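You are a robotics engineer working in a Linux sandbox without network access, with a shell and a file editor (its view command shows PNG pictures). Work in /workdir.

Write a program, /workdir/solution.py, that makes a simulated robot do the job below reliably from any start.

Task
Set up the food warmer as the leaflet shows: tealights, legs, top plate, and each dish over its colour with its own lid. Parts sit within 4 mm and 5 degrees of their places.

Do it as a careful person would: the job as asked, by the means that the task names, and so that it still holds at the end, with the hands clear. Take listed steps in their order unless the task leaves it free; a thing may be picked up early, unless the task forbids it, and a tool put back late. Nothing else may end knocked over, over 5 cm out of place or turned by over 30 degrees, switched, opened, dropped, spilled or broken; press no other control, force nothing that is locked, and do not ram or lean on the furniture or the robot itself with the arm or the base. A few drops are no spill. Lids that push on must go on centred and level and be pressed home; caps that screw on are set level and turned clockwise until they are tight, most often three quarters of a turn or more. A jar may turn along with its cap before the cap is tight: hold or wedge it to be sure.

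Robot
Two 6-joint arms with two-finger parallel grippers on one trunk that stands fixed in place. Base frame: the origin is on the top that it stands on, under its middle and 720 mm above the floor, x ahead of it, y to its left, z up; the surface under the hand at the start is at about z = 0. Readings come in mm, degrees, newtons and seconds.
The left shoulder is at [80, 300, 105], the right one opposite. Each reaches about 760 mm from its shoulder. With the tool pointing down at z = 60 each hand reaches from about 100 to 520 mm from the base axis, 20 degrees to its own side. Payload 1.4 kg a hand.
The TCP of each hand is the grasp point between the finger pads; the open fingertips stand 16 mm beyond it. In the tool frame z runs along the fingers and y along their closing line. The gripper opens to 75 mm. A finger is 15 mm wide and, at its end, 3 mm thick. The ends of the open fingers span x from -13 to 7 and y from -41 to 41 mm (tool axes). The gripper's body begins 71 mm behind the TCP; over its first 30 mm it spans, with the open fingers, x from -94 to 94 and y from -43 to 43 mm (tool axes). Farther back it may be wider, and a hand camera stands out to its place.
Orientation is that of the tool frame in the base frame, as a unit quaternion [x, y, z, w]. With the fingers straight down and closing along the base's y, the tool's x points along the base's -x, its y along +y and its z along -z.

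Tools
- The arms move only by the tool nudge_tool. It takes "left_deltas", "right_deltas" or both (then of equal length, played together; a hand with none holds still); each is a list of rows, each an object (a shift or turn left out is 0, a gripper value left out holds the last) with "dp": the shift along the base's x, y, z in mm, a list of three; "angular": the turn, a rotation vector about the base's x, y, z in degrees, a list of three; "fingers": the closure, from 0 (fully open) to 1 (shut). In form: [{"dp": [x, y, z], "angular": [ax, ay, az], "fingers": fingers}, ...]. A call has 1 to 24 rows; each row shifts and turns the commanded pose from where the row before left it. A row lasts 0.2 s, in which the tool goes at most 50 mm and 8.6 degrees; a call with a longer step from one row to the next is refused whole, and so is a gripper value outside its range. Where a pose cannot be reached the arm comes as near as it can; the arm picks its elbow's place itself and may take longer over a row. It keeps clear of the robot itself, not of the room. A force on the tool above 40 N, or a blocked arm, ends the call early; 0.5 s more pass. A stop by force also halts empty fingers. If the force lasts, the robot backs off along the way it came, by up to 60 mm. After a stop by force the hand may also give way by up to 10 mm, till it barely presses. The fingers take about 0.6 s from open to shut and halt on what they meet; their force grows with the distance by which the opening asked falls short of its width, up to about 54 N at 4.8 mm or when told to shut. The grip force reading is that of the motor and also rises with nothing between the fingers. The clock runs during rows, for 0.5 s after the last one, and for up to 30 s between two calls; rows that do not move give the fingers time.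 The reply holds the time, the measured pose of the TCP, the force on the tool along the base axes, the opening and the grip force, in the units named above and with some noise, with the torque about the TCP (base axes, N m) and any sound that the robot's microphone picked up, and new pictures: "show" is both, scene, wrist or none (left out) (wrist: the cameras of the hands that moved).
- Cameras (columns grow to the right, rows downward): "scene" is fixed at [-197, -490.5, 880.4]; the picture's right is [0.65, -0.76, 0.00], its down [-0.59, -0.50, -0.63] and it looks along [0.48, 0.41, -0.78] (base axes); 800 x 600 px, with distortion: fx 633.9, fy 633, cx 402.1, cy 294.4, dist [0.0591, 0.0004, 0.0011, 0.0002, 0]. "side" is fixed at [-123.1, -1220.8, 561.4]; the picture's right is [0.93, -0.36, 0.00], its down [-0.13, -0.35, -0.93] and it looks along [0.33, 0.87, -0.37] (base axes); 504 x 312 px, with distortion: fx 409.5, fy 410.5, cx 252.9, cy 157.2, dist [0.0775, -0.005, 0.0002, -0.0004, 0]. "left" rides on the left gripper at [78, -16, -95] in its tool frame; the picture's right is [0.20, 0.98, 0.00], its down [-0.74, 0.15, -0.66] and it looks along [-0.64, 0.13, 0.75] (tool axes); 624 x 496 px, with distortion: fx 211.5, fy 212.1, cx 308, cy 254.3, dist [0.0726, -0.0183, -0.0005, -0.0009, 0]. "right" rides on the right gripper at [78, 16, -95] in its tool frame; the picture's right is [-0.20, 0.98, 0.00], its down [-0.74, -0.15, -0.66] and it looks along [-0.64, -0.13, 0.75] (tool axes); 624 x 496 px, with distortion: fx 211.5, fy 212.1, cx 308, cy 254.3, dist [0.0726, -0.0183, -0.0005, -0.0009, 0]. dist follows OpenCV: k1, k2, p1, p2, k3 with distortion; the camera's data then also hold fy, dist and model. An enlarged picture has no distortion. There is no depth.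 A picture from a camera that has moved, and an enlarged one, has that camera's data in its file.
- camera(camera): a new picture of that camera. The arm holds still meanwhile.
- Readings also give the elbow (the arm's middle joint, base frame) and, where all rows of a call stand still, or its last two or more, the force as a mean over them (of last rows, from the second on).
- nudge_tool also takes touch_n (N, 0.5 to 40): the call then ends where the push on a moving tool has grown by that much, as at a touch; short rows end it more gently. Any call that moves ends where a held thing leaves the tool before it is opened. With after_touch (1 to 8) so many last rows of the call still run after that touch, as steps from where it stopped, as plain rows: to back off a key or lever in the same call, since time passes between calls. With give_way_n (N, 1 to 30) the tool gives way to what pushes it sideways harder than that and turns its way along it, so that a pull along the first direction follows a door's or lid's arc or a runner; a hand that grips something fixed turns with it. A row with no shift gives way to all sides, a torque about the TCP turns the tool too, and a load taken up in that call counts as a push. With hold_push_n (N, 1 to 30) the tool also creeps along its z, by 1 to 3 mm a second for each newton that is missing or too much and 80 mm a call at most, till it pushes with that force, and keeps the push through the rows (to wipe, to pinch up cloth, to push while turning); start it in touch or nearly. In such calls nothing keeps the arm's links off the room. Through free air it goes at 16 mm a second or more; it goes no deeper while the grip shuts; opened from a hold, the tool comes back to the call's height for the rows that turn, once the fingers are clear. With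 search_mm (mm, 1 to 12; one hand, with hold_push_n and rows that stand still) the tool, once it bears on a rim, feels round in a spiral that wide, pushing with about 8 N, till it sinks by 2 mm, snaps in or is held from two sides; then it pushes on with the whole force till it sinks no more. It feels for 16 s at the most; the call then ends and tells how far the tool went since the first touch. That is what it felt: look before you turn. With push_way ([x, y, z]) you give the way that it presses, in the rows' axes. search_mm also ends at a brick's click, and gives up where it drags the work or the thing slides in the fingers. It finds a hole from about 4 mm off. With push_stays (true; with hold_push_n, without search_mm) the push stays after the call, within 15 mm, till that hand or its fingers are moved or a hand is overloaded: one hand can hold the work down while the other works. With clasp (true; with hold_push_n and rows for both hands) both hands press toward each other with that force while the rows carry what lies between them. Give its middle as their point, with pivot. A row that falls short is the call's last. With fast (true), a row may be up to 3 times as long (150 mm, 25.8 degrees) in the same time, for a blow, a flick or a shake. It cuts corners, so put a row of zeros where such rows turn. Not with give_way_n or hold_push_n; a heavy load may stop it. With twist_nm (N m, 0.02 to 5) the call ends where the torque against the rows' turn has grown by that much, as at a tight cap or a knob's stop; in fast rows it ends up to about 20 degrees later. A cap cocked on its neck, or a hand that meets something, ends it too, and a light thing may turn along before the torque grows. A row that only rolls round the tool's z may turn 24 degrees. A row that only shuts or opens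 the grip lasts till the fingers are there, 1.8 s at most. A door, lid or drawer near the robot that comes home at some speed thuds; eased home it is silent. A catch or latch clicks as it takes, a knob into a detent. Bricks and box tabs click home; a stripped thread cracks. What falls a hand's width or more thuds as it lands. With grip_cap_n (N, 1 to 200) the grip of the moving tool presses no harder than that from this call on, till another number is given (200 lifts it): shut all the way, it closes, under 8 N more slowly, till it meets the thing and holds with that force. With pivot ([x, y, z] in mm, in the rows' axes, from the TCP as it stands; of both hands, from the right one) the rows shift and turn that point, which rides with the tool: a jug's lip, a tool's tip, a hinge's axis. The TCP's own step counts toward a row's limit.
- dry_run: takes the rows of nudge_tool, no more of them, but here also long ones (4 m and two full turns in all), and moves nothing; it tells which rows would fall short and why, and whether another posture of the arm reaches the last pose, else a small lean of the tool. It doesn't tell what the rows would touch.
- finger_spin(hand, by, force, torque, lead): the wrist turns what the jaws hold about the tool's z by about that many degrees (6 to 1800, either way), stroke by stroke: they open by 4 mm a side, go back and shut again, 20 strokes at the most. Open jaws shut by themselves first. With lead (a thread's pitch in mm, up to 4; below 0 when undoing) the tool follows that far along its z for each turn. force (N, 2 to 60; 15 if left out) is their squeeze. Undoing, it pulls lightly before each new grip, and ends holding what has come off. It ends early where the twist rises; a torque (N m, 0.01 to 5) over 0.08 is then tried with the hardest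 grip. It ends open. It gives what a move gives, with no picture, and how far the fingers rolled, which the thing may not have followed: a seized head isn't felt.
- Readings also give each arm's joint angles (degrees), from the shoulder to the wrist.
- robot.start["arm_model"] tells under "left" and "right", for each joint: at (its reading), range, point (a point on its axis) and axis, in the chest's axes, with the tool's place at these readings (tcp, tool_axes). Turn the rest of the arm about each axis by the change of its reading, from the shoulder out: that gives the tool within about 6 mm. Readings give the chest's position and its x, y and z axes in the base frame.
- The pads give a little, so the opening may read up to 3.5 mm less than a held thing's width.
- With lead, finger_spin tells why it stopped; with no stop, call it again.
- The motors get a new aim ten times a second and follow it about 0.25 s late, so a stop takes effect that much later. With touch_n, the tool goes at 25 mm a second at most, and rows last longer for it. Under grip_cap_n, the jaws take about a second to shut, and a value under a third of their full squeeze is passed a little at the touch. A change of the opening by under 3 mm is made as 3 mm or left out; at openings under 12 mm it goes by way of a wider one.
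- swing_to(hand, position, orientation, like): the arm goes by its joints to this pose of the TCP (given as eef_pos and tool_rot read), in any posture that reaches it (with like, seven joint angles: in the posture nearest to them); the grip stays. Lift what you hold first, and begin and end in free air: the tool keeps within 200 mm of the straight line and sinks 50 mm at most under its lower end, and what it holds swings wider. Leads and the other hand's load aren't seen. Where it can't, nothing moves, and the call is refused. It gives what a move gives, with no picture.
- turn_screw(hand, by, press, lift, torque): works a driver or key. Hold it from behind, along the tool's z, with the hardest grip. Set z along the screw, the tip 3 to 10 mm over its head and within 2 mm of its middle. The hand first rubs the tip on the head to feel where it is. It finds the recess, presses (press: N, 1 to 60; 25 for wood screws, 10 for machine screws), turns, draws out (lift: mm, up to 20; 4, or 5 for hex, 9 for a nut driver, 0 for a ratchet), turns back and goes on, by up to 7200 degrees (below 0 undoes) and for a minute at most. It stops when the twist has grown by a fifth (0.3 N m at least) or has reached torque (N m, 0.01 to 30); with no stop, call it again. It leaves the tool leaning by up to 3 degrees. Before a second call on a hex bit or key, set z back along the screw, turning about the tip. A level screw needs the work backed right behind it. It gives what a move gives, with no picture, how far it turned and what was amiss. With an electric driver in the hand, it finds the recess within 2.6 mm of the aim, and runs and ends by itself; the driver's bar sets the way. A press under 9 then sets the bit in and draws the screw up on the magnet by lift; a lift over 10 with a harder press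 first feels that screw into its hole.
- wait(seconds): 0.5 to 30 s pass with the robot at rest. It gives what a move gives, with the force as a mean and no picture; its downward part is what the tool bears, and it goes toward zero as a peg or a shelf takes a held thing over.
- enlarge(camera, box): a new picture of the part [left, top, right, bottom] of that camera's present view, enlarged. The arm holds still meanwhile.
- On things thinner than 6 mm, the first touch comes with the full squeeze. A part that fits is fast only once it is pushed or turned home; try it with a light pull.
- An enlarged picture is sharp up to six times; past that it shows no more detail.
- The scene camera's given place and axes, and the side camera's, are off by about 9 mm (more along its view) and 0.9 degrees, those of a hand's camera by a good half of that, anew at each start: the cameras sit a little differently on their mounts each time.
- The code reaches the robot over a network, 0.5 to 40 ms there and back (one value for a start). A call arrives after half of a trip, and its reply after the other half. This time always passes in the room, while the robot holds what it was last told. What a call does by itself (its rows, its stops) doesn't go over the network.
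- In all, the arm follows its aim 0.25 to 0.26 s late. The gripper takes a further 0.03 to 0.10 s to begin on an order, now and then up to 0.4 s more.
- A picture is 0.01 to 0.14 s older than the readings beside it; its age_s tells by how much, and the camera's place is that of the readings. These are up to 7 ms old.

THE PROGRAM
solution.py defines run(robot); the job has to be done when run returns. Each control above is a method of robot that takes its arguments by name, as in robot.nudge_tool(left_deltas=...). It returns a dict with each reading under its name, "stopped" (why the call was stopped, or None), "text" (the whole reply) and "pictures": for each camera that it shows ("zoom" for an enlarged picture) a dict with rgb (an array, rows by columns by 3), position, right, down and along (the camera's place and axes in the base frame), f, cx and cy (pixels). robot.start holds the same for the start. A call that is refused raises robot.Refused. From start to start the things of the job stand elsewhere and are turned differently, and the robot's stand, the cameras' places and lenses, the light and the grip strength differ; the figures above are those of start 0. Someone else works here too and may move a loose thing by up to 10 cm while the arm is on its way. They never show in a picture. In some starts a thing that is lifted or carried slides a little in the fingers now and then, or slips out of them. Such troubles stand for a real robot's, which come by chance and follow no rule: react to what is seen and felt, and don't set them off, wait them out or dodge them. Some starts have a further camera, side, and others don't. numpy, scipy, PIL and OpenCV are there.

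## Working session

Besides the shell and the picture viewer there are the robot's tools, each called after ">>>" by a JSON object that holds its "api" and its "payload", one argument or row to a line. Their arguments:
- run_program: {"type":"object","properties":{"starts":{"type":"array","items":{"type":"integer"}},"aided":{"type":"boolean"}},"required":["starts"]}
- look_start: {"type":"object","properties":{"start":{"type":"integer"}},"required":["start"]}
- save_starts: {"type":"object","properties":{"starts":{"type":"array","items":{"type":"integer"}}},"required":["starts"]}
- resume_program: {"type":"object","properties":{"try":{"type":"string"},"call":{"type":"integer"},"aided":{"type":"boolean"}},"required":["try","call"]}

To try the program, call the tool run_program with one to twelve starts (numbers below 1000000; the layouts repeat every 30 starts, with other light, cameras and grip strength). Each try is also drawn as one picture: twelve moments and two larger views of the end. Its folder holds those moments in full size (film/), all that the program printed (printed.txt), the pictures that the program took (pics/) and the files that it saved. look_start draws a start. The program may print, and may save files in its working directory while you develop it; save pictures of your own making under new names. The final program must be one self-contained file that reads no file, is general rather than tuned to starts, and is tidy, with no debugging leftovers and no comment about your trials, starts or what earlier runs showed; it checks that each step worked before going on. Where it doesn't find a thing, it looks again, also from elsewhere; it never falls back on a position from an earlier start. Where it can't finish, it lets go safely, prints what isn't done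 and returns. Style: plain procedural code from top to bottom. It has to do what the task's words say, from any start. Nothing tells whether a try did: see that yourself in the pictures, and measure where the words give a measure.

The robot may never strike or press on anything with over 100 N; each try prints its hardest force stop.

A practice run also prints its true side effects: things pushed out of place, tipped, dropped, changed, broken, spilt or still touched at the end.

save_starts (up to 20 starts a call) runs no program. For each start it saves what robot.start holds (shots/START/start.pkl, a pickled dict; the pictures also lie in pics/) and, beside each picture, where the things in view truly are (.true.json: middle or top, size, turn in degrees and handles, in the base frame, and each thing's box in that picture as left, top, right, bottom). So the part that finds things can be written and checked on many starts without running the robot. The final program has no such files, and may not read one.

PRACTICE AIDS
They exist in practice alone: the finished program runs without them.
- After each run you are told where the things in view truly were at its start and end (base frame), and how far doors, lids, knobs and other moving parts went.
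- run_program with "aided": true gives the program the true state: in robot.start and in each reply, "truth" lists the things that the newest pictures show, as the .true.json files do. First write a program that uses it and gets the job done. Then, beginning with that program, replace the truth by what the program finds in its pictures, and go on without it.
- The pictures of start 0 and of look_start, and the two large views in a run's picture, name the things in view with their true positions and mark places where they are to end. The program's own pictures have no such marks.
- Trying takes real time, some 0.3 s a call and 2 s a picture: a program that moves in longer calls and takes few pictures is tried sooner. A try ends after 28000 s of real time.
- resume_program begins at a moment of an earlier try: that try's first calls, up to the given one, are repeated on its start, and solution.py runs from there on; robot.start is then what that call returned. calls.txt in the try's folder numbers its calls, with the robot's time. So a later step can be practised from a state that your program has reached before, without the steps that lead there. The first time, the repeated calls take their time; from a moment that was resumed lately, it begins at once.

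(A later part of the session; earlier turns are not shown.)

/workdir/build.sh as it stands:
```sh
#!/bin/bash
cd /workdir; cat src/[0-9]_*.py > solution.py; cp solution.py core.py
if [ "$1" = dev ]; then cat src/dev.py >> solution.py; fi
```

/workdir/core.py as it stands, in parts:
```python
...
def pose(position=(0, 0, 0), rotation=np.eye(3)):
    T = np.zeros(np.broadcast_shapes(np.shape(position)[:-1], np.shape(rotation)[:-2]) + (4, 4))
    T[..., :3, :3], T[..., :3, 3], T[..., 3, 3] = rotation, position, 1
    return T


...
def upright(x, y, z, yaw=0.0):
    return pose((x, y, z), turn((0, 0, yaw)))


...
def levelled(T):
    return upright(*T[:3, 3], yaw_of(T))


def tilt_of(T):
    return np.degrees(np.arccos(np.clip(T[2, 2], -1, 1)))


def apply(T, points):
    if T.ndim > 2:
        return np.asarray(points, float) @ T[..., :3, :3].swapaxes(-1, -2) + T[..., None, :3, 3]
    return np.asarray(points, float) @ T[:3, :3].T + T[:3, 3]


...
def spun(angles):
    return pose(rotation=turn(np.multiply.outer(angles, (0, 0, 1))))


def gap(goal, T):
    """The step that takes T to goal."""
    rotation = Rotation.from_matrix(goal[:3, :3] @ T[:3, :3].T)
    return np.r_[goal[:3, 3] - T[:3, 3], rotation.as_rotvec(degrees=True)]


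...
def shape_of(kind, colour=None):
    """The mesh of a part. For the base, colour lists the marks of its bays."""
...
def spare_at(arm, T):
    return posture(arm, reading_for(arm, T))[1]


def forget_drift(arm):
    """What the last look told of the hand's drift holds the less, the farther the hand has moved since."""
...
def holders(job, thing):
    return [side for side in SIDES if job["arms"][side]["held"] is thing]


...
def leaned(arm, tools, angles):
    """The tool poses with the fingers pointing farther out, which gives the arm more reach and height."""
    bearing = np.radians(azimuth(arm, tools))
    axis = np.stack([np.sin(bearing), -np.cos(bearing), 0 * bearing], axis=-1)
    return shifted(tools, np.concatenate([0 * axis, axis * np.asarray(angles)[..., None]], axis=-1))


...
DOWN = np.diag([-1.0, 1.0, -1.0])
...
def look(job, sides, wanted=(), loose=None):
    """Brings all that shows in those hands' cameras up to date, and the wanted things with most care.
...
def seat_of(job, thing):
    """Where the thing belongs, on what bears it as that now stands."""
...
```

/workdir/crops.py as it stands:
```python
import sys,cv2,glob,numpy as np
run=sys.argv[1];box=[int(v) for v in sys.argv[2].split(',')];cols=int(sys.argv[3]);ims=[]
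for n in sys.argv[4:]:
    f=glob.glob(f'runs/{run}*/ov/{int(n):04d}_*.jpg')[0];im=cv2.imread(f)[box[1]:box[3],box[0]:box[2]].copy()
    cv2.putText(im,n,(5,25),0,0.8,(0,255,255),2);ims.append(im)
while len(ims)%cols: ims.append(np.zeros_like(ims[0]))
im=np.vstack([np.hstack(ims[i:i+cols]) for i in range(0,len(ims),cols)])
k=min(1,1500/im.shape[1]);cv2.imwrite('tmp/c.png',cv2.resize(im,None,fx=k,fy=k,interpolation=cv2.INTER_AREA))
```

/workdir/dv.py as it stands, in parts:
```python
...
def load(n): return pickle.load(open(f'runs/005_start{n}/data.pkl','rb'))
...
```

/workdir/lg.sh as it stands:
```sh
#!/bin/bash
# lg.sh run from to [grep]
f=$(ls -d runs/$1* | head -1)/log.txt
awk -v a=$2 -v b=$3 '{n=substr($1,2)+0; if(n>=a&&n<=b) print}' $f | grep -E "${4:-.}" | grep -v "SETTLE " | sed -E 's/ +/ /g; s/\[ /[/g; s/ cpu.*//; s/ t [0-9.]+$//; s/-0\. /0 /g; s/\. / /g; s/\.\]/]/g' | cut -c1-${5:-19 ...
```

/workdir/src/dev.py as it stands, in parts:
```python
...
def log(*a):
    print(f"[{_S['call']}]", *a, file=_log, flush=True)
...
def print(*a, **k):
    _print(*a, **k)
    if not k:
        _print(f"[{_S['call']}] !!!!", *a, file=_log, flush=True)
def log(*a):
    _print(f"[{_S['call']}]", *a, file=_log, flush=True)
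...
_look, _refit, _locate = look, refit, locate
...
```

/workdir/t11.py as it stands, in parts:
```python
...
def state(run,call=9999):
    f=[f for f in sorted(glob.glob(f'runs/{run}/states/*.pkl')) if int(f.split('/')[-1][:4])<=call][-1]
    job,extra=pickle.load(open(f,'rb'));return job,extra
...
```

```bash
cd /workdir && python3 - <<'E'
import pickle
for n in range(40):
    s=pickle.load(open(f'shots/{n}/start.pkl','rb'))
    extra=[k for k in s if not k.startswith(('left','right','t','chest','stopped','pictures','arm_model'))]
    print(n,list(s['pictures']),extra,s['chest position'] if n<3 else '',end=' | ') if n<14 else None
s=pickle.load(open(f'shots/7/start.pkl','rb'));print(s['text'][:1500])
E
```

```text
0 ['scene', 'right', 'left', 'side'] [] [-0.1, 0.0, 104.9] | 1 ['scene', 'right', 'left', 'side'] [] [-0.1, -0.0, 105.0] | 2 ['scene', 'right', 'left', 'side'] [] [-0.0, -0.1, 104.9] | 3 ['scene', 'right', 'left', 'side'] []  | 4 ['scene', 'right', 'left', 'side'] []  | 5 ['scene', 'right', 'left', 'side'] []  | 6 ['scene', 'right', 'left', 'side'] []  | 7 ['scene', 'right', 'left', 'side'] ['head pan, tilt']  | 8 ['scene', 'right', 'left', 'side'] []  | 9 ['scene', 'right', 'left', 'side'] []  | 10 ['scene', 'right', 'left', 'side'] []  | 11 ['scene', 'right', 'left', 'side'] []  | 12 ['scene', 'right', 'left', 'side'] []  | 13 ['scene', 'right', 'left', 'side'] []  | t: 0.0
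left_eef_pos: [399.0, 296.7, 118.1]
left_tool_rot: [0.001, 1.0, -0.003, -0.008]
left_wrist_force: [1.2, -0.7, 1.3]
left_ft_torque: [0.03, 0.02, 0.0]
left_opening: 75.0
left_gripper_force: 0.1
left_joint angles: [0.4, 25.8, 0.0, 74.6, 80.5, 89.7, 0.3]
left_elbow: [195.1, 299.2, 343.2]
right_eef_pos: [398.5, -297.0, 120.4]
right_tool_rot: [-0.004, 1.0, 0.003, -0.013]
right_wrist_force: [0.1, 0.1, 0.3]
right_ft_torque: [0.05, -0.05, -0.01]
right_opening: 75.0
right_gripper_force: 0.0
right_joint angles: [0.4, 26.3, 0.0, 73.4, 81.8, 89.7, 0.0]
right_elbow: [196.8, -299.0, 341.9]
chest position: [-0.1, 0.1, 105.0]
chest axes: [[1.0, 0.0, 0.0], [0.0, 1.0, 0.0], [0.0, 0.0, 1.0]]
head pan, tilt: [-11.9, 57.3]
```

```bash
cd /workdir && ./lg.sh 016_start1 39 60 "look|refit|!!|LET|PUT|PICK" 170; python3 crops.py 016_start1 300,250,950,700 3 35 39 44
```

```text
[39] refit tealight 2 slack 1 support 0.13 change [0.3 -1.1 0.8 0.4 -0.2 0 ]
[39] refit tealight 2 slack 3 support 0.48 change [0.2 -1 2.2 -1.1 -0.6 0 ]
[39] refit tealight 2 slack 8 support 0.58 change [-4.7 7.9 7 -15.9 -9.3 0 ]
[39] look tealight 2 [184.4 38.1 27 ] yaw -66.5 tilt 19.0 change [-6 8.6 6.3 -15.9 -9.4 -0.4] TRUE [193.0, 30.0] foot 21.0 yaw -78.0 tilt 1
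[42] !!!! tealight 2: something is in the hand's way
[42] PUT_DOWN tealight 2 spot [190 30 8] yaw 90.0 tilt 0.0
[45] refit tealight 2 slack 1 support 0.36 change [0.4 -1.1 0.7 -0.1 -0.3 0 ]
[45] refit tealight 2 slack 3 support 0.37 change [0.3 -0.6 1.3 -0.6 -0.4 0 ]
[45] refit tealight 2 slack 8 support 0.73 change [2.8 -8.4 -6.9 9.9 3.8 0 ]
[45] look tealight 2 [194.3 20.9 12.9] yaw -78.0 tilt 9.9 change [4.3 -8.2 -7 9.8 3.9 0 ] TRUE [198.0, 19.0] foot 7.0 yaw -89.0 tilt 9
[48] refit tealight 2 slack 1 support 0.75 change [-0.2 -0.2 0 -0.1 -0.2 0 ]
[48] refit tealight 2 slack 3 support 0.74 change [-0.1 -0.6 -0.3 -0.4 -0.2 0 ]
[48] refit tealight 2 slack 8 support 0.71 change [0.4 -2.1 -1.5 -1.4 -0.1 0 ]
[48] look tealight 2 [188.3 29.9 16 ] yaw -78.2 tilt 0.5 change [-1.5 -0.7 -0.5 -0.1 -0.3 -0.1] TRUE [192.0, 30.0] foot 14.0 yaw -89.0 tilt 1
[55] LET_GO tealight 2 [189.8 29.8 8.6] yaw -78.1 tilt 0.4 left at [189.9 31 30.4] lean 8 roll -14
[58] refit tealight 2 slack 1 support 0.98 change [1.1 0 0 0.3 0.5 0 ]
[58] look tealight 2 [190.9 29.8 8 ] yaw -78.1 tilt 0.6 change [1.1 0 0 0.3 0.5 0 ] TRUE [194.0, 30.0] foot 8.0 yaw -89.0 tilt 0
[58] PICK tealight 2 right at [190.9 29.8 29.5] lean 0 roll -2Traceback (most recent call last):
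  File "/workdir/crops.py", line 4, in <module>
    f=glob.glob(f'runs/{run}*/ov/{int(n):04d}_*.jpg')[0];im=cv2.imread(f)[box[1]:box[3],box[0]:box[2]].copy()
      ~~~~~~~~~~~~~~~~~~~~~~~~~~~~~~~~~~~~~~~~~~~~~~~^^^
IndexError: list index out of range
```

View /workdir/tmp/c.png

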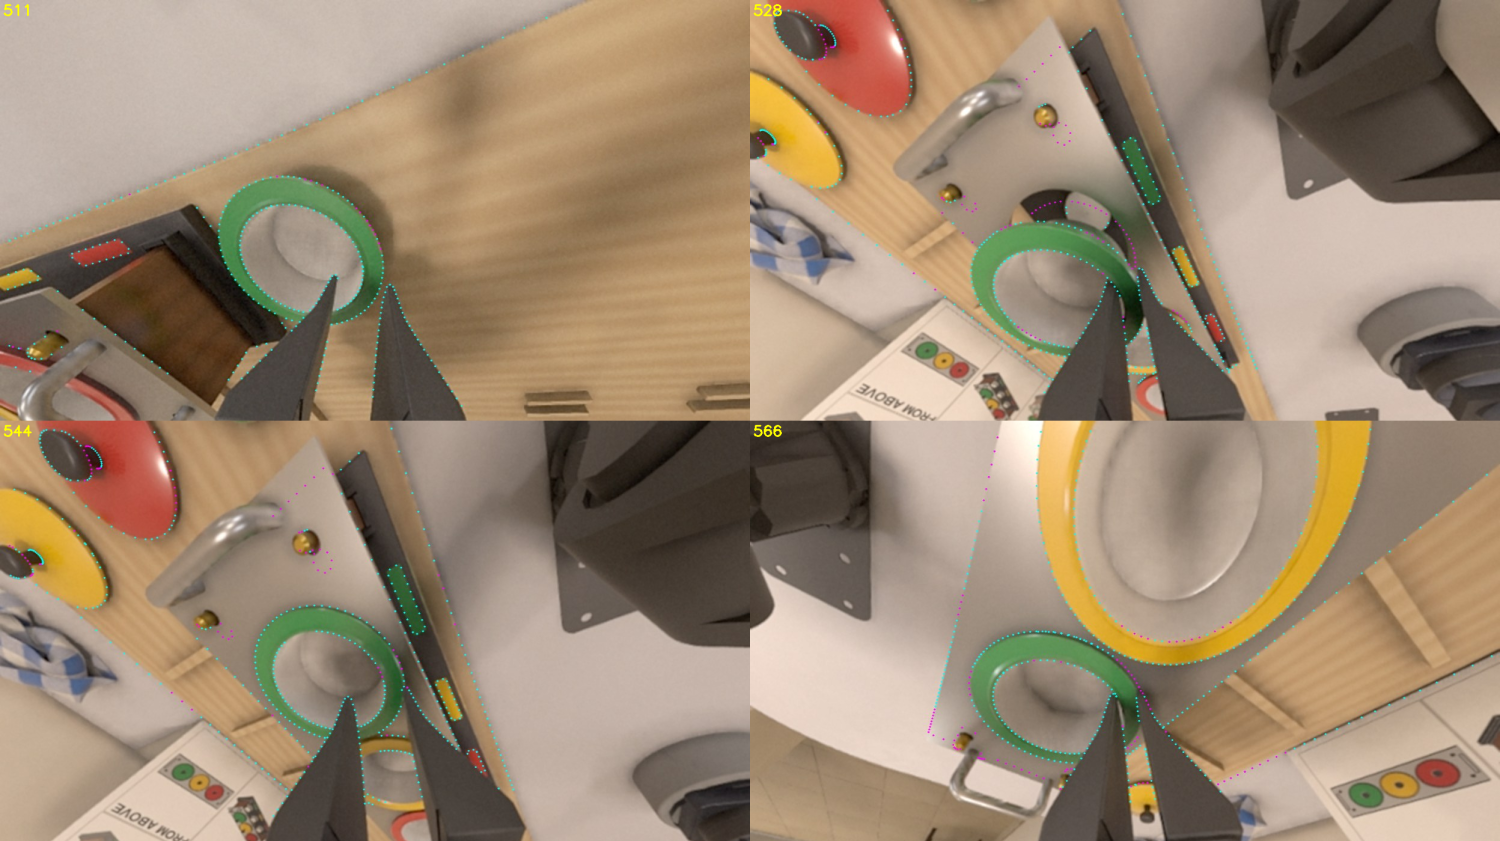

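```bash
cd /workdir && sed -i "s|runs/{run}\*/ov|runs/{run}/ov|" crops.py && python3 crops.py 016_start1 300,250,950,700 3 35 39 45
```

```text
(no output)
```

View /workdir/tmp/c.png

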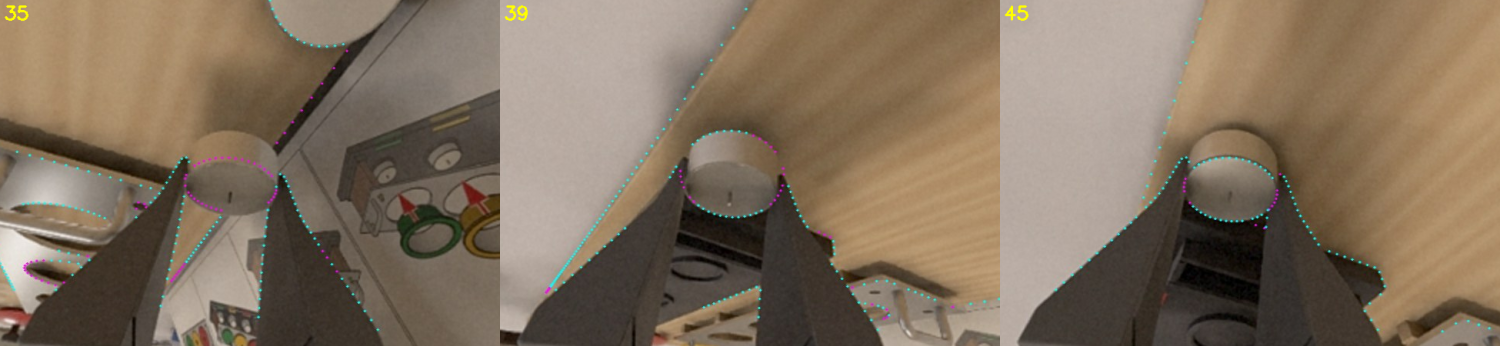

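```bash
cd /workdir && for r in 014_start0 016_start1 016_start4 016_start5 016_start6 016_start7 016_start8 016_start10 016_start11 016_start13 015_start2 015_start3; do python3 - $r <<'E'
import sys,re,numpy as np
r=sys.argv[1];held=None;out=[]
for l in open(f'runs/{r}/log.txt'):
    m=re.match(r'\[(\d+)\] (PUT_DOWN|LET_GO|PICK) (\w+ ?\w*?) ',l)
    if m: held=m.group(3) if m.group(2)=='PUT_DOWN' else None
    m=re.match(r'\[(\d+)\] +look (.*?) \[.*change \[(.*?)\] TRUE.*tilt (\d+)',l)
    if m and held and m.group(2).startswith(held):
        c=np.array(m.group(3).split(),float)
        if np.linalg.norm(c[:3])>4.5 or np.linalg.norm(c[3:])>3.5: out.append(f"{m.group(1)} {m.group(2)} {np.linalg.norm(c[:3]):.0f}mm {np.linalg.norm(c[3:]):.0f}deg dz{c[2]:.0f} t{m.group(4)}")
print(r,'; '.join(out))
E
done
```

```text
014_start0 131 tealight 3 3mm 7deg dz-2 t12; 220 tealight 1 5mm 1deg dz-5 t10
016_start1 39 tealight 2 12mm 18deg dz6 t1; 45 tealight 2 12mm 11deg dz-7 t9; 75 tealight 2 5mm 1deg dz2 t11; 205 tealight 1 6mm 1deg dz-6 t10; 265 leg 2 4mm 4deg dz-0 t3
016_start4 69 tealight 3 5mm 1deg dz2 t11; 192 tealight 1 6mm 0deg dz-5 t11
016_start5 178 tealight 1 5mm 0deg dz-5 t11
016_start6 176 tealight 1 9mm 0deg dz-8 t10
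016_start7 185 tealight 1 7mm 1deg dz-7 t10; 248 leg 1 5mm 1deg dz3 t1
016_start8 71 tealight 3 6mm 1deg dz2 t13; 173 tealight 1 6mm 1deg dz-6 t10
016_start10 64 tealight 3 6mm 1deg dz3 t12; 166 tealight 1 7mm 0deg dz-6 t10
016_start11 63 tealight 3 5mm 1deg dz3 t11; 190 tealight 1 5mm 0deg dz-5 t10
016_start13 
015_start2 
015_start3 66 tealight 3 6mm 2deg dz2 t11; 360 red dish 5mm 1deg dz5 t1; 496 green dish 5mm 2deg dz3 t3
```

```bash
cd /workdir && cat > t12.py <<'E'
from t11 import *
import os
E=[]
for d in sorted(glob.glob('runs/01[456]*')):
    run=os.path.basename(d)
    job,_=state(run);E+=[a['errors'][:9] for a in job['arms'].values()]
    print(run,*[a['errors'][:9] for a in job['arms'].values()])
print(np.std(E,0),np.mean(E,0))
arm=job['arms']['right'];arm['errors']*=0
print('spare, tool down; rows z, cols r')
for lean in (0,15):
  for z in (30,60,90,120,150,180):
    print(lean,z,np.array([spare_at(arm,leaned(arm,pose((60+r,-300,z),DOWN),lean)) for r in range(100,501,40)]))
print(job['robot'] if 'robot' in job else '',pickle.load(open('shots/0/start.pkl','rb'))['arm_model']['right']['range'])
E
python3 t12.py
```

```text
014_start0 [-0.3  0.3 -0.1 -0.1  1.3 -0.2  0.6 -0.4  0.8] [ 0.1  0.1 -0.8 -0.3 -0.2  0.3 -3.3 -0.7 -1.3]
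014_start2 [-0.1 -0.3  0.3  0.4 -0.2  2.3  1.7 -2.4  0.3] [-1.2  0.1 -0.7  1.7  2.6 -1.7 -0.3 -3.7 -1.9]
015_start2 [-0.1 -0.2  0.3  0.3 -0.2  2.3  1.  -2.3  0.8] [-1.   0.1 -0.5  1.6  2.6 -1.6  0.3 -3.8 -1. ]
015_start3 [ 0.6 -0.   0.1  3.1 -0.4  1.4  5.5  0.6 -1. ] [ 0.8  0.2  0.   1.3 -1.2  4.5  1.7 -1.5 -0.5]
016_start1 [ 0.  -0.3  0.4  0.8 -0.1  2.3  0.9 -0.5 -1. ] [ 0.2  0.  -0.1  0.9 -0.1 -1.4 -0.4 -1.  -1. ]
016_start10 [-0.  -0.1  0.8 -1.7 -0.  -2.8  2.2  0.8  2.5] [-0.4  0.4 -0.3 -3.3  0.9 -0.9 -9.9 -3.7  1.9]
016_start11 [ 0.6  0.1  0.2  2.1 -0.9 -0.9  6.1 -1.8 -1.3] [-0.7  0.3  0.   0.1  2.2  0.1 -0.2 -5.6  0.8]
016_start12 [  1.6   0.2  -1.3  -2.2  -1.8  -0.4 -23.1  26.1  -1.3] [ 0.3  0.6 -1.6  6.2  1.9  0.8 19.6 23.3 -6. ]
016_start13 [-0.2 -0.   0.2  1.   2.2  1.3  3.3 -3.3  0.6] [ 0.3 -0.  -0.4 -1.1  0.2 -0.5 -4.  -1.5 -0.4]
016_start4 [ 0.4  0.2  0.4  3.3  2.2 -0.7  3.2  0.7  0.9] [ 1.7 -0.1  0.3 -1.5 -2.2 -0.8 -6.1  3.2  2.3]
016_start5 [-0.6 -0.   0.3 -0.  -0.1  0.1  3.7 -0.2  1. ] [-0.8 -0.2 -0.2  1.8  1.1  0.3  2.6 -2.6 -3. ]
016_start6 [ 0.1  0.2  0.5 -1.4 -1.3  1.  -2.1  1.6  2.5] [ 0.4  0.2  0.1  0.4 -1.6 -1.1  1.9  1.9  0.5]
016_start7 [-0.5  0.2  0.3 -3.9 -1.  -2.  -6.5  6.1  4.2] [-0.9  0.6 -0.3  1.7  1.   3.7  6.8 -2.5  0.3]
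016_start8 [ 0.1  0.1  0.6 -2.9  0.5 -3.1 -3.  -0.2  4.2] [  0.4   0.3   0.5  -5.4  -0.3  -1.  -12.   -1.9   5.2]
[0.7 0.2 0.5 2.4 1.3 1.8 7.2 7.  2.3] [ 0.   0.1 -0.   0.1  0.3  0.1 -0.4  0.9  0.3]
spare, tool down; rows z, cols r
0 30 [  6.    9.3  13.   17.3  22.   27.2  27.7  21.3  12.5  -3.  -11. ]
0 60 [  9.1  12.   15.6  19.7  24.3  24.8  21.5  16.4   8.6 -11.  -11. ]
0 90 [ 12.3  15.1  18.5  20.6  20.1  18.3  14.9   9.7   0.7 -13.2 -11.5]
0 120 [  6.4  10.3  12.8  13.8  13.4  11.5   8.1   2.3 -10.5 -16.  -14.2]
0 150 [ -0.    3.7   6.    7.    6.5   4.6   0.8  -6.3 -20.9 -18.7 -16.8]
0 180 [ -6.2  -2.8  -0.7   0.1  -0.5  -2.8  -7.4 -18.9 -23.6 -21.3 -19.3]
15 30 [ 2.7  4.8  7.6 11.  14.9 19.4 24.3 29.8 25.4 17.7  7.4]
15 60 [ 6.1  8.  10.5 13.7 17.5 21.8 26.7 29.3 22.8 14.8  2.9]
15 90 [ 9.7 11.3 13.7 16.8 20.4 24.6 29.4 26.5 19.8 11.1 -5.3]
15 120 [ 11.2  14.9  17.2  20.1  23.6  27.7  27.1  23.2  16.1   6.2 -11. ]
15 150 [  5.7  11.5  16.   19.1  20.8  21.2  20.2  17.5  11.5  -1.8 -11. ]
15 180 [  0.3   5.5   9.6  12.5  14.1  14.3  13.    9.8   3.4 -11.  -11. ]
 [[-148.0, 173.0], [-88.0, 118.0], [0.0, 0.0], [2.0, 175.0], [-88.0, 88.0], [2.0, 178.0], [-118.0, 118.0]]
```

```bash
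cd /workdir && ls runs/016_start1/pics/*.png | wc -l; grep -c camera runs/016_start1/calls.txt; ls runs/016_start1/pics | tail -5; ls runs/016_start1/states | head -3; python3 - <<'E'
import pickle
f=open('runs/016_start1/raw.pkl','rb');c,k,r=pickle.load(f);print(r.keys())
E
```

```text
116
112
739_right.png
749_right.json
749_right.png
761_right.json
761_right.png
0021_survey.pkl
0027_look.pkl
0034_look.pkl
dict_keys(['stopped', 't', 'left_eef_pos', 'left_tool_rot', 'left_wrist_force', 'left_ft_torque', 'left_opening', 'left_gripper_force', 'left_joint angles', 'left_elbow', 'right_eef_pos', 'right_tool_rot', 'right_wrist_force', 'right_ft_torque', 'right_opening', 'right_gripper_force', 'right_joint angles', 'right_elbow', "right joints allow a turn about the tool's z of", 'chest position', 'chest axes', 'truth'])
```

```bash
cd /workdir && python3 - <<'E'
import pickle
def raw(run):
    f=open(f'runs/{run}/raw.pkl','rb')
    while True:
        try: yield pickle.load(f)
        except EOFError: return
last=None
for c,k,r in raw('016_start7'):
    if c>315:
        t=r.get('truth') or []
        t=t.get('things',[]) if isinstance(t,dict) else t
        s=[(x['centre'],x['tilt'],x['foot_top_z']) for x in t if x['name']=='warmer leg']
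        if s!=last: print(c,s)
        last=s
E
./lg.sh 016_start7 305 327 "look|seated|LET|PICK| \.r" 170 | tail -14
```

```text
316 [([240.0, -348.0, 67.0], 0, [22.0, 111.0]), ([241.0, -33.0, 68.0], 1, [24.0, 113.0])]
317 [([240.0, -348.0, 67.0], 0, [22.0, 111.0]), ([241.0, -32.0, 67.0], 1, [22.0, 112.0])]
318 [([240.0, -348.0, 67.0], 0, [22.0, 111.0]), ([241.0, -32.0, 67.0], 0, [22.0, 111.0])]
323 [([240.0, -348.0, 67.0], 0, [22.0, 111.0]), ([241.0, -36.0, 67.0], 6, [22.0, 112.0])]
324 [([240.0, -348.0, 67.0], 0, [22.0, 111.0]), ([241.0, -38.0, 67.0], 9, [22.0, 112.0])]
334 [([240.0, -348.0, 67.0], 0, [22.0, 111.0]), ([241.0, -38.0, 67.0], 10, [22.0, 112.0])]
335 [([240.0, -348.0, 67.0], 0, [22.0, 111.0]), ([241.0, -39.0, 67.0], 10, [22.0, 112.0])]
339 [([240.0, -348.0, 67.0], 0, [22.0, 111.0]), ([241.0, -36.0, 67.0], 6, [22.0, 112.0])]
[317] .r n2 cmd [0 0 -2 0 0 0] got [0.9 0 -1.4 0.1 -0.1 0 ] at [241.6 -26.6 85.9] F [1.2 0.3 -0.3] op 13.6 g 25.5
[317] LET_GO leg 2 [246.2 -31.6 22.2] yaw 179.5 tilt 0.4 right at [245.9 -31.8 85 ] lean 4 roll -56
[318] .r n3 cmd [0 0 0 0 0 0] got [0 0.4 -0.8 0 0.2 -0.1] at [241.6 -26.2 85.1] F [-1.1 -1.1 -0.2] op 31.7 g 0.0
[319] .r n6 cmd [0.6 0.4 26.7 0.2 0.1 0 ] got [-0.2 0.1 26.4 0.2 0 0 ] at [241.4 -26.1 111.5] F [-0.2 -0.6 -0.4] op 31.7 g 0.0
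[320] look base [244 -189.9 8 ] yaw -0.6 tilt 0.1 change [0 0.1 0 0 0 0 ] TRUE [241.0, -190.0] foot 8.0 yaw -90.0 tilt 0
[320] look leg 2 [246.3 -31.7 22 ] yaw 179.4 tilt 0.1 change [0.1 -0.2 0 -0.1 -0.1 -0.2] TRUE [241.0, -32.0] foot 22.0 yaw -90.0 tilt 0
[320] seated? leg 2 True [0.5 0 0.1]
[320] seated? leg 2 True [0.5 0 0 ]
[320] PICK plate left at [410.8 -20.1 56.2] lean 24 roll 47; right at [407.3 -364.1 56.7] lean 8 roll 10
[321] .r n3 cmd [0 0 0 0 0 0] got [0.1 0.8 1.9 0.1 -0.1 0 ] at [241.5 -25.3 113.4] F [-0.5 -0.5 -0.6] op 35.5 g 0.0
[324] PICK plate left at [410.8 -20.1 56.2] lean 24 roll 47; right at [407.3 -364.1 56.7] lean 8 roll 10
[325] .r n3 cmd [0 0 0 0 0 0] got [0 -0.1 -0.1 0 0 0 ] at [234.7 -44.9 113.2] F [0.7 -3.1 -0.4] op 35.0 g 0.0
[326] PICK plate left at [410.8 -20.1 56.2] lean 24 roll 47; right at [407.3 -364.1 56.7] lean 8 roll 10
[327] .r n3 cmd [0 0 0 0 0 0] got [-0.1 -0.1 0 0 0.1 0 ] at [234.6 -45.1 113.2] F [-0.3 -3.9 0.6] op 35.0 g 0.0
```

```bash
cd /workdir && cp -r src src_v1 && cat > lk.py <<'E'
"""Replays recorded looks with the present code."""
import sys,glob,json,pickle,time,os,re,cv2,numpy as np,core
from core import *
np.set_printoptions(precision=1,suppress=True,linewidth=220)
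def pic_index(run):
    calls=[int(l.split()[0]) for l in open(f'runs/{run}/calls.txt') if 'camera' in l]
    files=[f for f in sorted(glob.glob(f'runs/{run}/pics/*.png'),key=lambda f:int(os.path.basename(f).split('_')[0])) if int(os.path.basename(f).split('_')[0])>0]
    return dict(zip(calls,files))
def load_pic(f):
    p={k:np.array(v) if isinstance(v,list) else v for k,v in json.load(open(f[:-3]+'json')).items()};p['rgb']=cv2.imread(f)[...,::-1].copy();return p
def truths(run):
    out={}
    for l in open(f'runs/{run}/log.txt'):
        m=re.match(r'\[(\d+)\] +look (.*?) \[.*TRUE \[(.*?), (.*?)\] foot (\S+) yaw (\S+) tilt (\d+)',l)
        if m: out[int(m.group(1)),m.group(2)]=[float(v) for v in m.groups()[2:]]
    return out
def upgrade(job):
    for t in job['things']:
        t['shape']=shape_of(t['kind'],t['colour']);t.setdefault('placed',False)
        if 'rests_on' in t and t['T'] is not None and not holders(job,t) and norm(gap(seat_of(job,t),t['T'])[:3])<10: t['placed']=True
def looks(run):
    idx=pic_index(run);tr=truths(run)
    for f in sorted(glob.glob(f'runs/{run}/states/*_look.pkl')):
        call=int(os.path.basename(f)[:4]);job,(sides,wanted,loose)=pickle.load(open(f,'rb'))
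        by={t['name']:t for t in job['things']}
        yield call,job,sides,[by[n] for n in wanted],loose and by[loose],{s:idx[call+1+i] for i,s in enumerate(sides)},{n:v for (c,n),v in tr.items() if c==call+len(sides)}
def do(job,sides,wanted,loose,files):
    upgrade(job);pics={s:load_pic(f) for s,f in files.items()}
    def photograph(job,side):
        forget_drift(job['arms'][side]);return pics[side]
    core.photograph=photograph
    try: core.look(job,sides,wanted,loose);return '',pics
    except RuntimeError as e: return str(e),pics
def error(job,t,true):
    B=levelled(job['base']['T']);B=B if B[0,0]>0 else B@spun(180)
    T=upright(241,-190,8)@inv(B)@t['T'];pts=apply(T,t['shape']['points']);mid=apply(T,t['shape']['middle'])
    return np.r_[mid[:2]-true[:2],pts[:,2].min()-true[2],tilt_of(T)-true[4]]
if __name__=='__main__':
    kind,mode=sys.argv[1:3];E=[];t0=time.time()
    for pat in sys.argv[3:]:
      for d in sorted(glob.glob(f'runs/{pat}')):
        run=os.path.basename(d)
        for call,job,sides,wanted,loose,files,tr in looks(run):
            held=job['arms'][sides[0]]['held'];t={'held':held,'loose':loose,'pick':wanted[0] if wanted and not held and not loose else None}[mode]
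            if not t or kind not in(t['kind'],'all') or t['name'] not in tr: continue
            before=dict(t);msg,_=do(job,sides,wanted,loose,files);e=error(job,t,np.array(tr[t['name']]));E.append(e)
            if norm(e[:3])>3.5 or abs(e[3])>3.5 or msg or not t['seen']: print(run,call+len(sides),t['name'],e,t['seen'],msg)
    E=np.array(E);print(len(E),'mean',E.mean(0),'sd',E.std(0).round(2).tolist(),f'{time.time()-t0:.0f}s')
E
./build.sh; (python3 lk.py tealight held '016_start1' '016_start4' '016_start5' '016_start6' 014_start0 > tmp/a.txt &  python3 lk.py tealight held '016_start[78]' '016_start1[013]' > tmp/b.txt; wait); cat tmp/a.txt tmp/b.txt
```

```text
016_start1 35 tealight 2 [-0.5  1.  -1.6  0.3] False 
016_start1 39 tealight 2 [-6.7 11.1 -0.1 18. ] True 
016_start1 201 tealight 1 [-7.9  3.7 -0.5  0.4] True 
016_start4 35 tealight 3 [-0.7  1.1 -0.9  0.3] False 
016_start4 113 tealight 2 [-2.2  0.5  0.9 -0.6] False 
016_start5 36 tealight 3 [-1.2  1.9 -0.7  0.5] False 
016_start5 174 tealight 1 [-6.8  2.6 -0.1 -1.2] True 
014_start0 216 tealight 1 [-5.8  3.  -0.   0.7] True 
80 mean [-0.2  0.6  0.2  0.5] sd [1.71, 1.5, 0.97, 2.21] 50s
016_start7 181 tealight 1 [-6.4  3.4 -1.1 -0.6] True 
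016_start8 103 tealight 2 [-1.2  0.6  0.   0.3] False 
016_start11 34 tealight 3 [ 0.6  0.7 -1.7 -0.6] False 
016_start11 186 tealight 1 [-7.4  3.8  0.3 -0.4] True 
016_start13 38 tealight 3 [ 0.5  0.  -0.4  0.4] False 
67 mean [ 0.2  0.4 -0.   0.5] sd [1.46, 0.93, 0.79, 0.7] 48s
```

```bash
cd /workdir && ./lg.sh 016_start5 160 182 "look|locate|refit|PICK|PUT" 240; python3 crops.py 016_start5 0,0,1248,760 2 174 178
```

```text
[160] locate cam change [-0.2 -0.1 0.4 -0.1 -0.1 0 ] board:46/0.87 base:238/0.47 plate:115/0.86 yellowdish:9/0.78 redlid:16/0.51 yellowlid:26/0.70 leg1:9/0.66 tealight3:24/1.00
[160] refit base slack 8 support 0.47 change [0 0.1 0 0 0 0 ]
[160] refit base slack 8 support 0.48 change [3.3 -4.7 0 0 0 -1.1]
[160] refit base slack 8 support 0.32 change [5.5 -5.4 0 0 0 -0.5]
[160] refit base slack 8 support 0.19 change [-5.1 1.7 0 0 0 -1 ]
[160] refit tealight 2 slack 1 support 1.00 change [-1.1 0 0 0.4 -1.2 0 ]
[160] look base [240.3 -193.6 8 ] yaw -1.1 tilt 0.0 change [0 0.1 0 0 0 0 ] TRUE [241.0, -190.0] foot 8.0 yaw -90.0 tilt 0
[160] look tealight 2 [239.2 -193.7 22 ] yaw 16.9 tilt 1.2 change [-1.1 0 0 0.4 -1.2 0 ] TRUE [241.0, -190.0] foot 22.0 yaw -67.0 tilt 0
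[160] PICK tealight 1 left at [373.3 321.2 29.5] lean 0 roll 86
[167] locate cam change [0.5 -1.3 2.6 -0.5 -0.6 0.1] board:32/1.00 yellowdish:55/0.78 greendish:103/0.76 leg1:41/0.59 leg2:81/0.79 tealight1:26/1.00
[167] look tealight 1 [373.7 321.8 8 ] yaw -0.0 tilt 0.0 change [0.4 0.6 0 0 0 0 ] TRUE [371.0, 325.0] foot 8.0 yaw -90.0 tilt 0
[174] locate cam change [0.1 -0.8 0.3 0 -0.2 -0.1] board:25/1.00 yellowdish:56/0.80 greendish:109/0.75 leg1:32/0.57 leg2:82/0.73
[174] refit tealight 1 slack 1 support 0.80 change [-1 1.1 0.2 -0.7 -0.4 0 ]
[174] look tealight 1 [371.7 321.3 25.2] yaw 89.7 tilt 0.8 change [-0.9 0.5 0.1 -0.7 -0.5 -0.1] TRUE [369.0, 325.0] foot 25.0 yaw -90.0 tilt 2
[174] PUT_DOWN tealight 1 seat [242.2 -95.6 22 ] yaw -1.1 tilt 0.0
[178] locate cam change [0.9 0.4 -3.1 0.6 -0.4 0.1] board:50/0.92 base:186/0.99 plate:98/0.83
[178] refit tealight 1 slack 1 support 0.63 change [-0.4 -0.2 0 -0.6 -0.7 0 ]
[178] refit tealight 1 slack 3 support 0.63 change [-0.3 -0.5 0.3 -1.5 -1.3 0 ]
[178] refit tealight 1 slack 8 support 0.60 change [0.4 -1.1 -0.2 -2.1 -2.3 0 ]
[178] look base [238.7 -193.2 8 ] yaw -0.6 tilt 0.0 change [-1.6 0.4 0 0 0 0.6] TRUE [241.0, -190.0] foot 8.0 yaw -90.0 tilt 0
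[178] look tealight 1 [243.4 -96.8 33.3] yaw -67.1 tilt 10.4 change [0 1.8 -5 0.3 -0.4 0 ] TRUE [244.0, -92.0] foot 29.0 yaw 113.0 tilt 11
[181] locate cam change [-0.1 0 -0.5 0.1 -0.1 0 ] board:52/0.94 base:187/1.00 plate:108/0.79
[181] refit tealight 1 slack 1 support 0.59 change [0.1 -0.3 0.2 -0.4 -0.2 0 ]
[181] refit tealight 1 slack 3 support 0.57 change [0.4 -0.7 0.2 -1.2 -0.6 0 ]
[181] refit tealight 1 slack 8 support 0.57 change [1.2 -1.5 -0.4 -1.8 -1.6 0 ]
[181] look base [238.7 -193.2 8 ] yaw -0.5 tilt 0.0 change [0 0 0 0 0 0] TRUE [241.0, -190.0] foot 8.0 yaw -90.0 tilt 0
[181] look tealight 1 [241.5 -98.9 37.7] yaw -67.1 tilt 11.0 change [0 -0.3 0 -0.3 -0.2 0 ] TRUE [242.0, -94.0] foot 34.0 yaw 113.0 tilt 11
```

View /workdir/tmp/c.png

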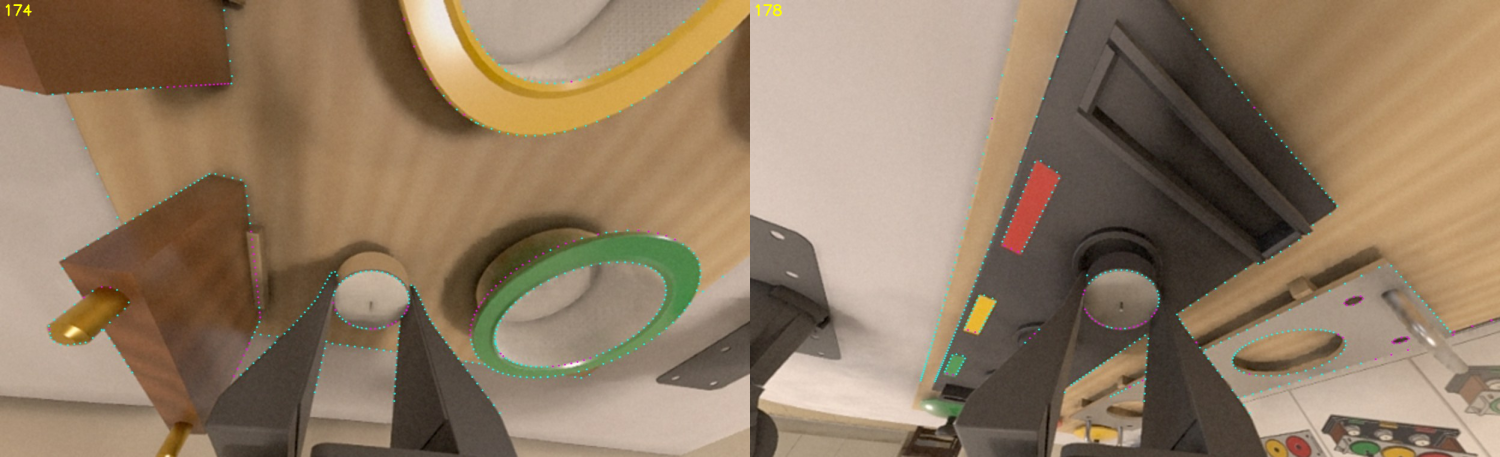

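```bash
cd /workdir && ./lg.sh 016_start5 120 160 "look base|locate" 200; python3 crops.py 016_start5 0,0,1248,760 2 $(ls runs/016_start5/ov | sed 's/_.*//' | awk '$1+0>125 && $1+0<=160' | tail -2)
```

```text
[125] locate cam change [0.4 0 -0.3 0 -0.1 0.1] board:18/0.67 base:53/1.00 plate:9/0.76 reddish:34/0.67 yellowdish:50/0.76 leg1:20/0.98
[132] locate cam change [1 -0.6 -1.1 -0.3 -0.4 -0.1] board:38/0.66 base:12/1.00 plate:54/0.86 reddish:39/0.69 tealight2:27/1.00
[137] locate cam change [-0.1 -0.2 -0.4 -0.1 0 0.1] board:39/0.62 base:11/1.00 plate:55/0.77 reddish:44/0.67
[140] locate cam change [-1.3 1.1 0.4 -0.1 -0.4 0.2] board:40/0.95 base:236/0.46 plate:117/0.83 yellowdish:7/0.66 redlid:14/0.52 yellowlid:23/0.65 leg1:9/0.66 tealight3:26/1.00
[140] look base [240.5 -193.8 8 ] yaw -1.2 tilt 0.0 change [1.3 0 0 0 0 -0.7] TRUE [241.0, -190.0] foot 8.0 yaw -90.0 tilt 0
[142] locate cam change [-0.2 0.1 0.1 0 -0.1 0 ] board:35/0.97 base:236/0.44 plate:109/0.84 redlid:14/0.46 yellowlid:22/0.68 leg1:4/1.00 tealight3:26/1.00
[142] locate cam change [-0.2 0.1 0.1 0 -0.1 0 ] board:35/0.97 base:236/0.45 plate:109/0.84 redlid:14/0.46 yellowlid:22/0.67 leg1:4/1.00 tealight3:26/1.00
[142] look base [240.3 -193.8 8 ] yaw -1.1 tilt 0.0 change [-0.2 0.1 0 0 0 0.1] TRUE [241.0, -190.0] foot 8.0 yaw -90.0 tilt 0
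[160] locate cam change [-0.2 -0.1 0.4 -0.1 -0.1 0 ] board:46/0.87 base:238/0.47 plate:115/0.86 yellowdish:9/0.78 redlid:16/0.51 yellowlid:26/0.70 leg1:9/0.66 tealight3:24/1.00
[160] look base [240.3 -193.6 8 ] yaw -1.1 tilt 0.0 change [0 0.1 0 0 0 0 ] TRUE [241.0, -190.0] foot 8.0 yaw -90.0 tilt 0
```

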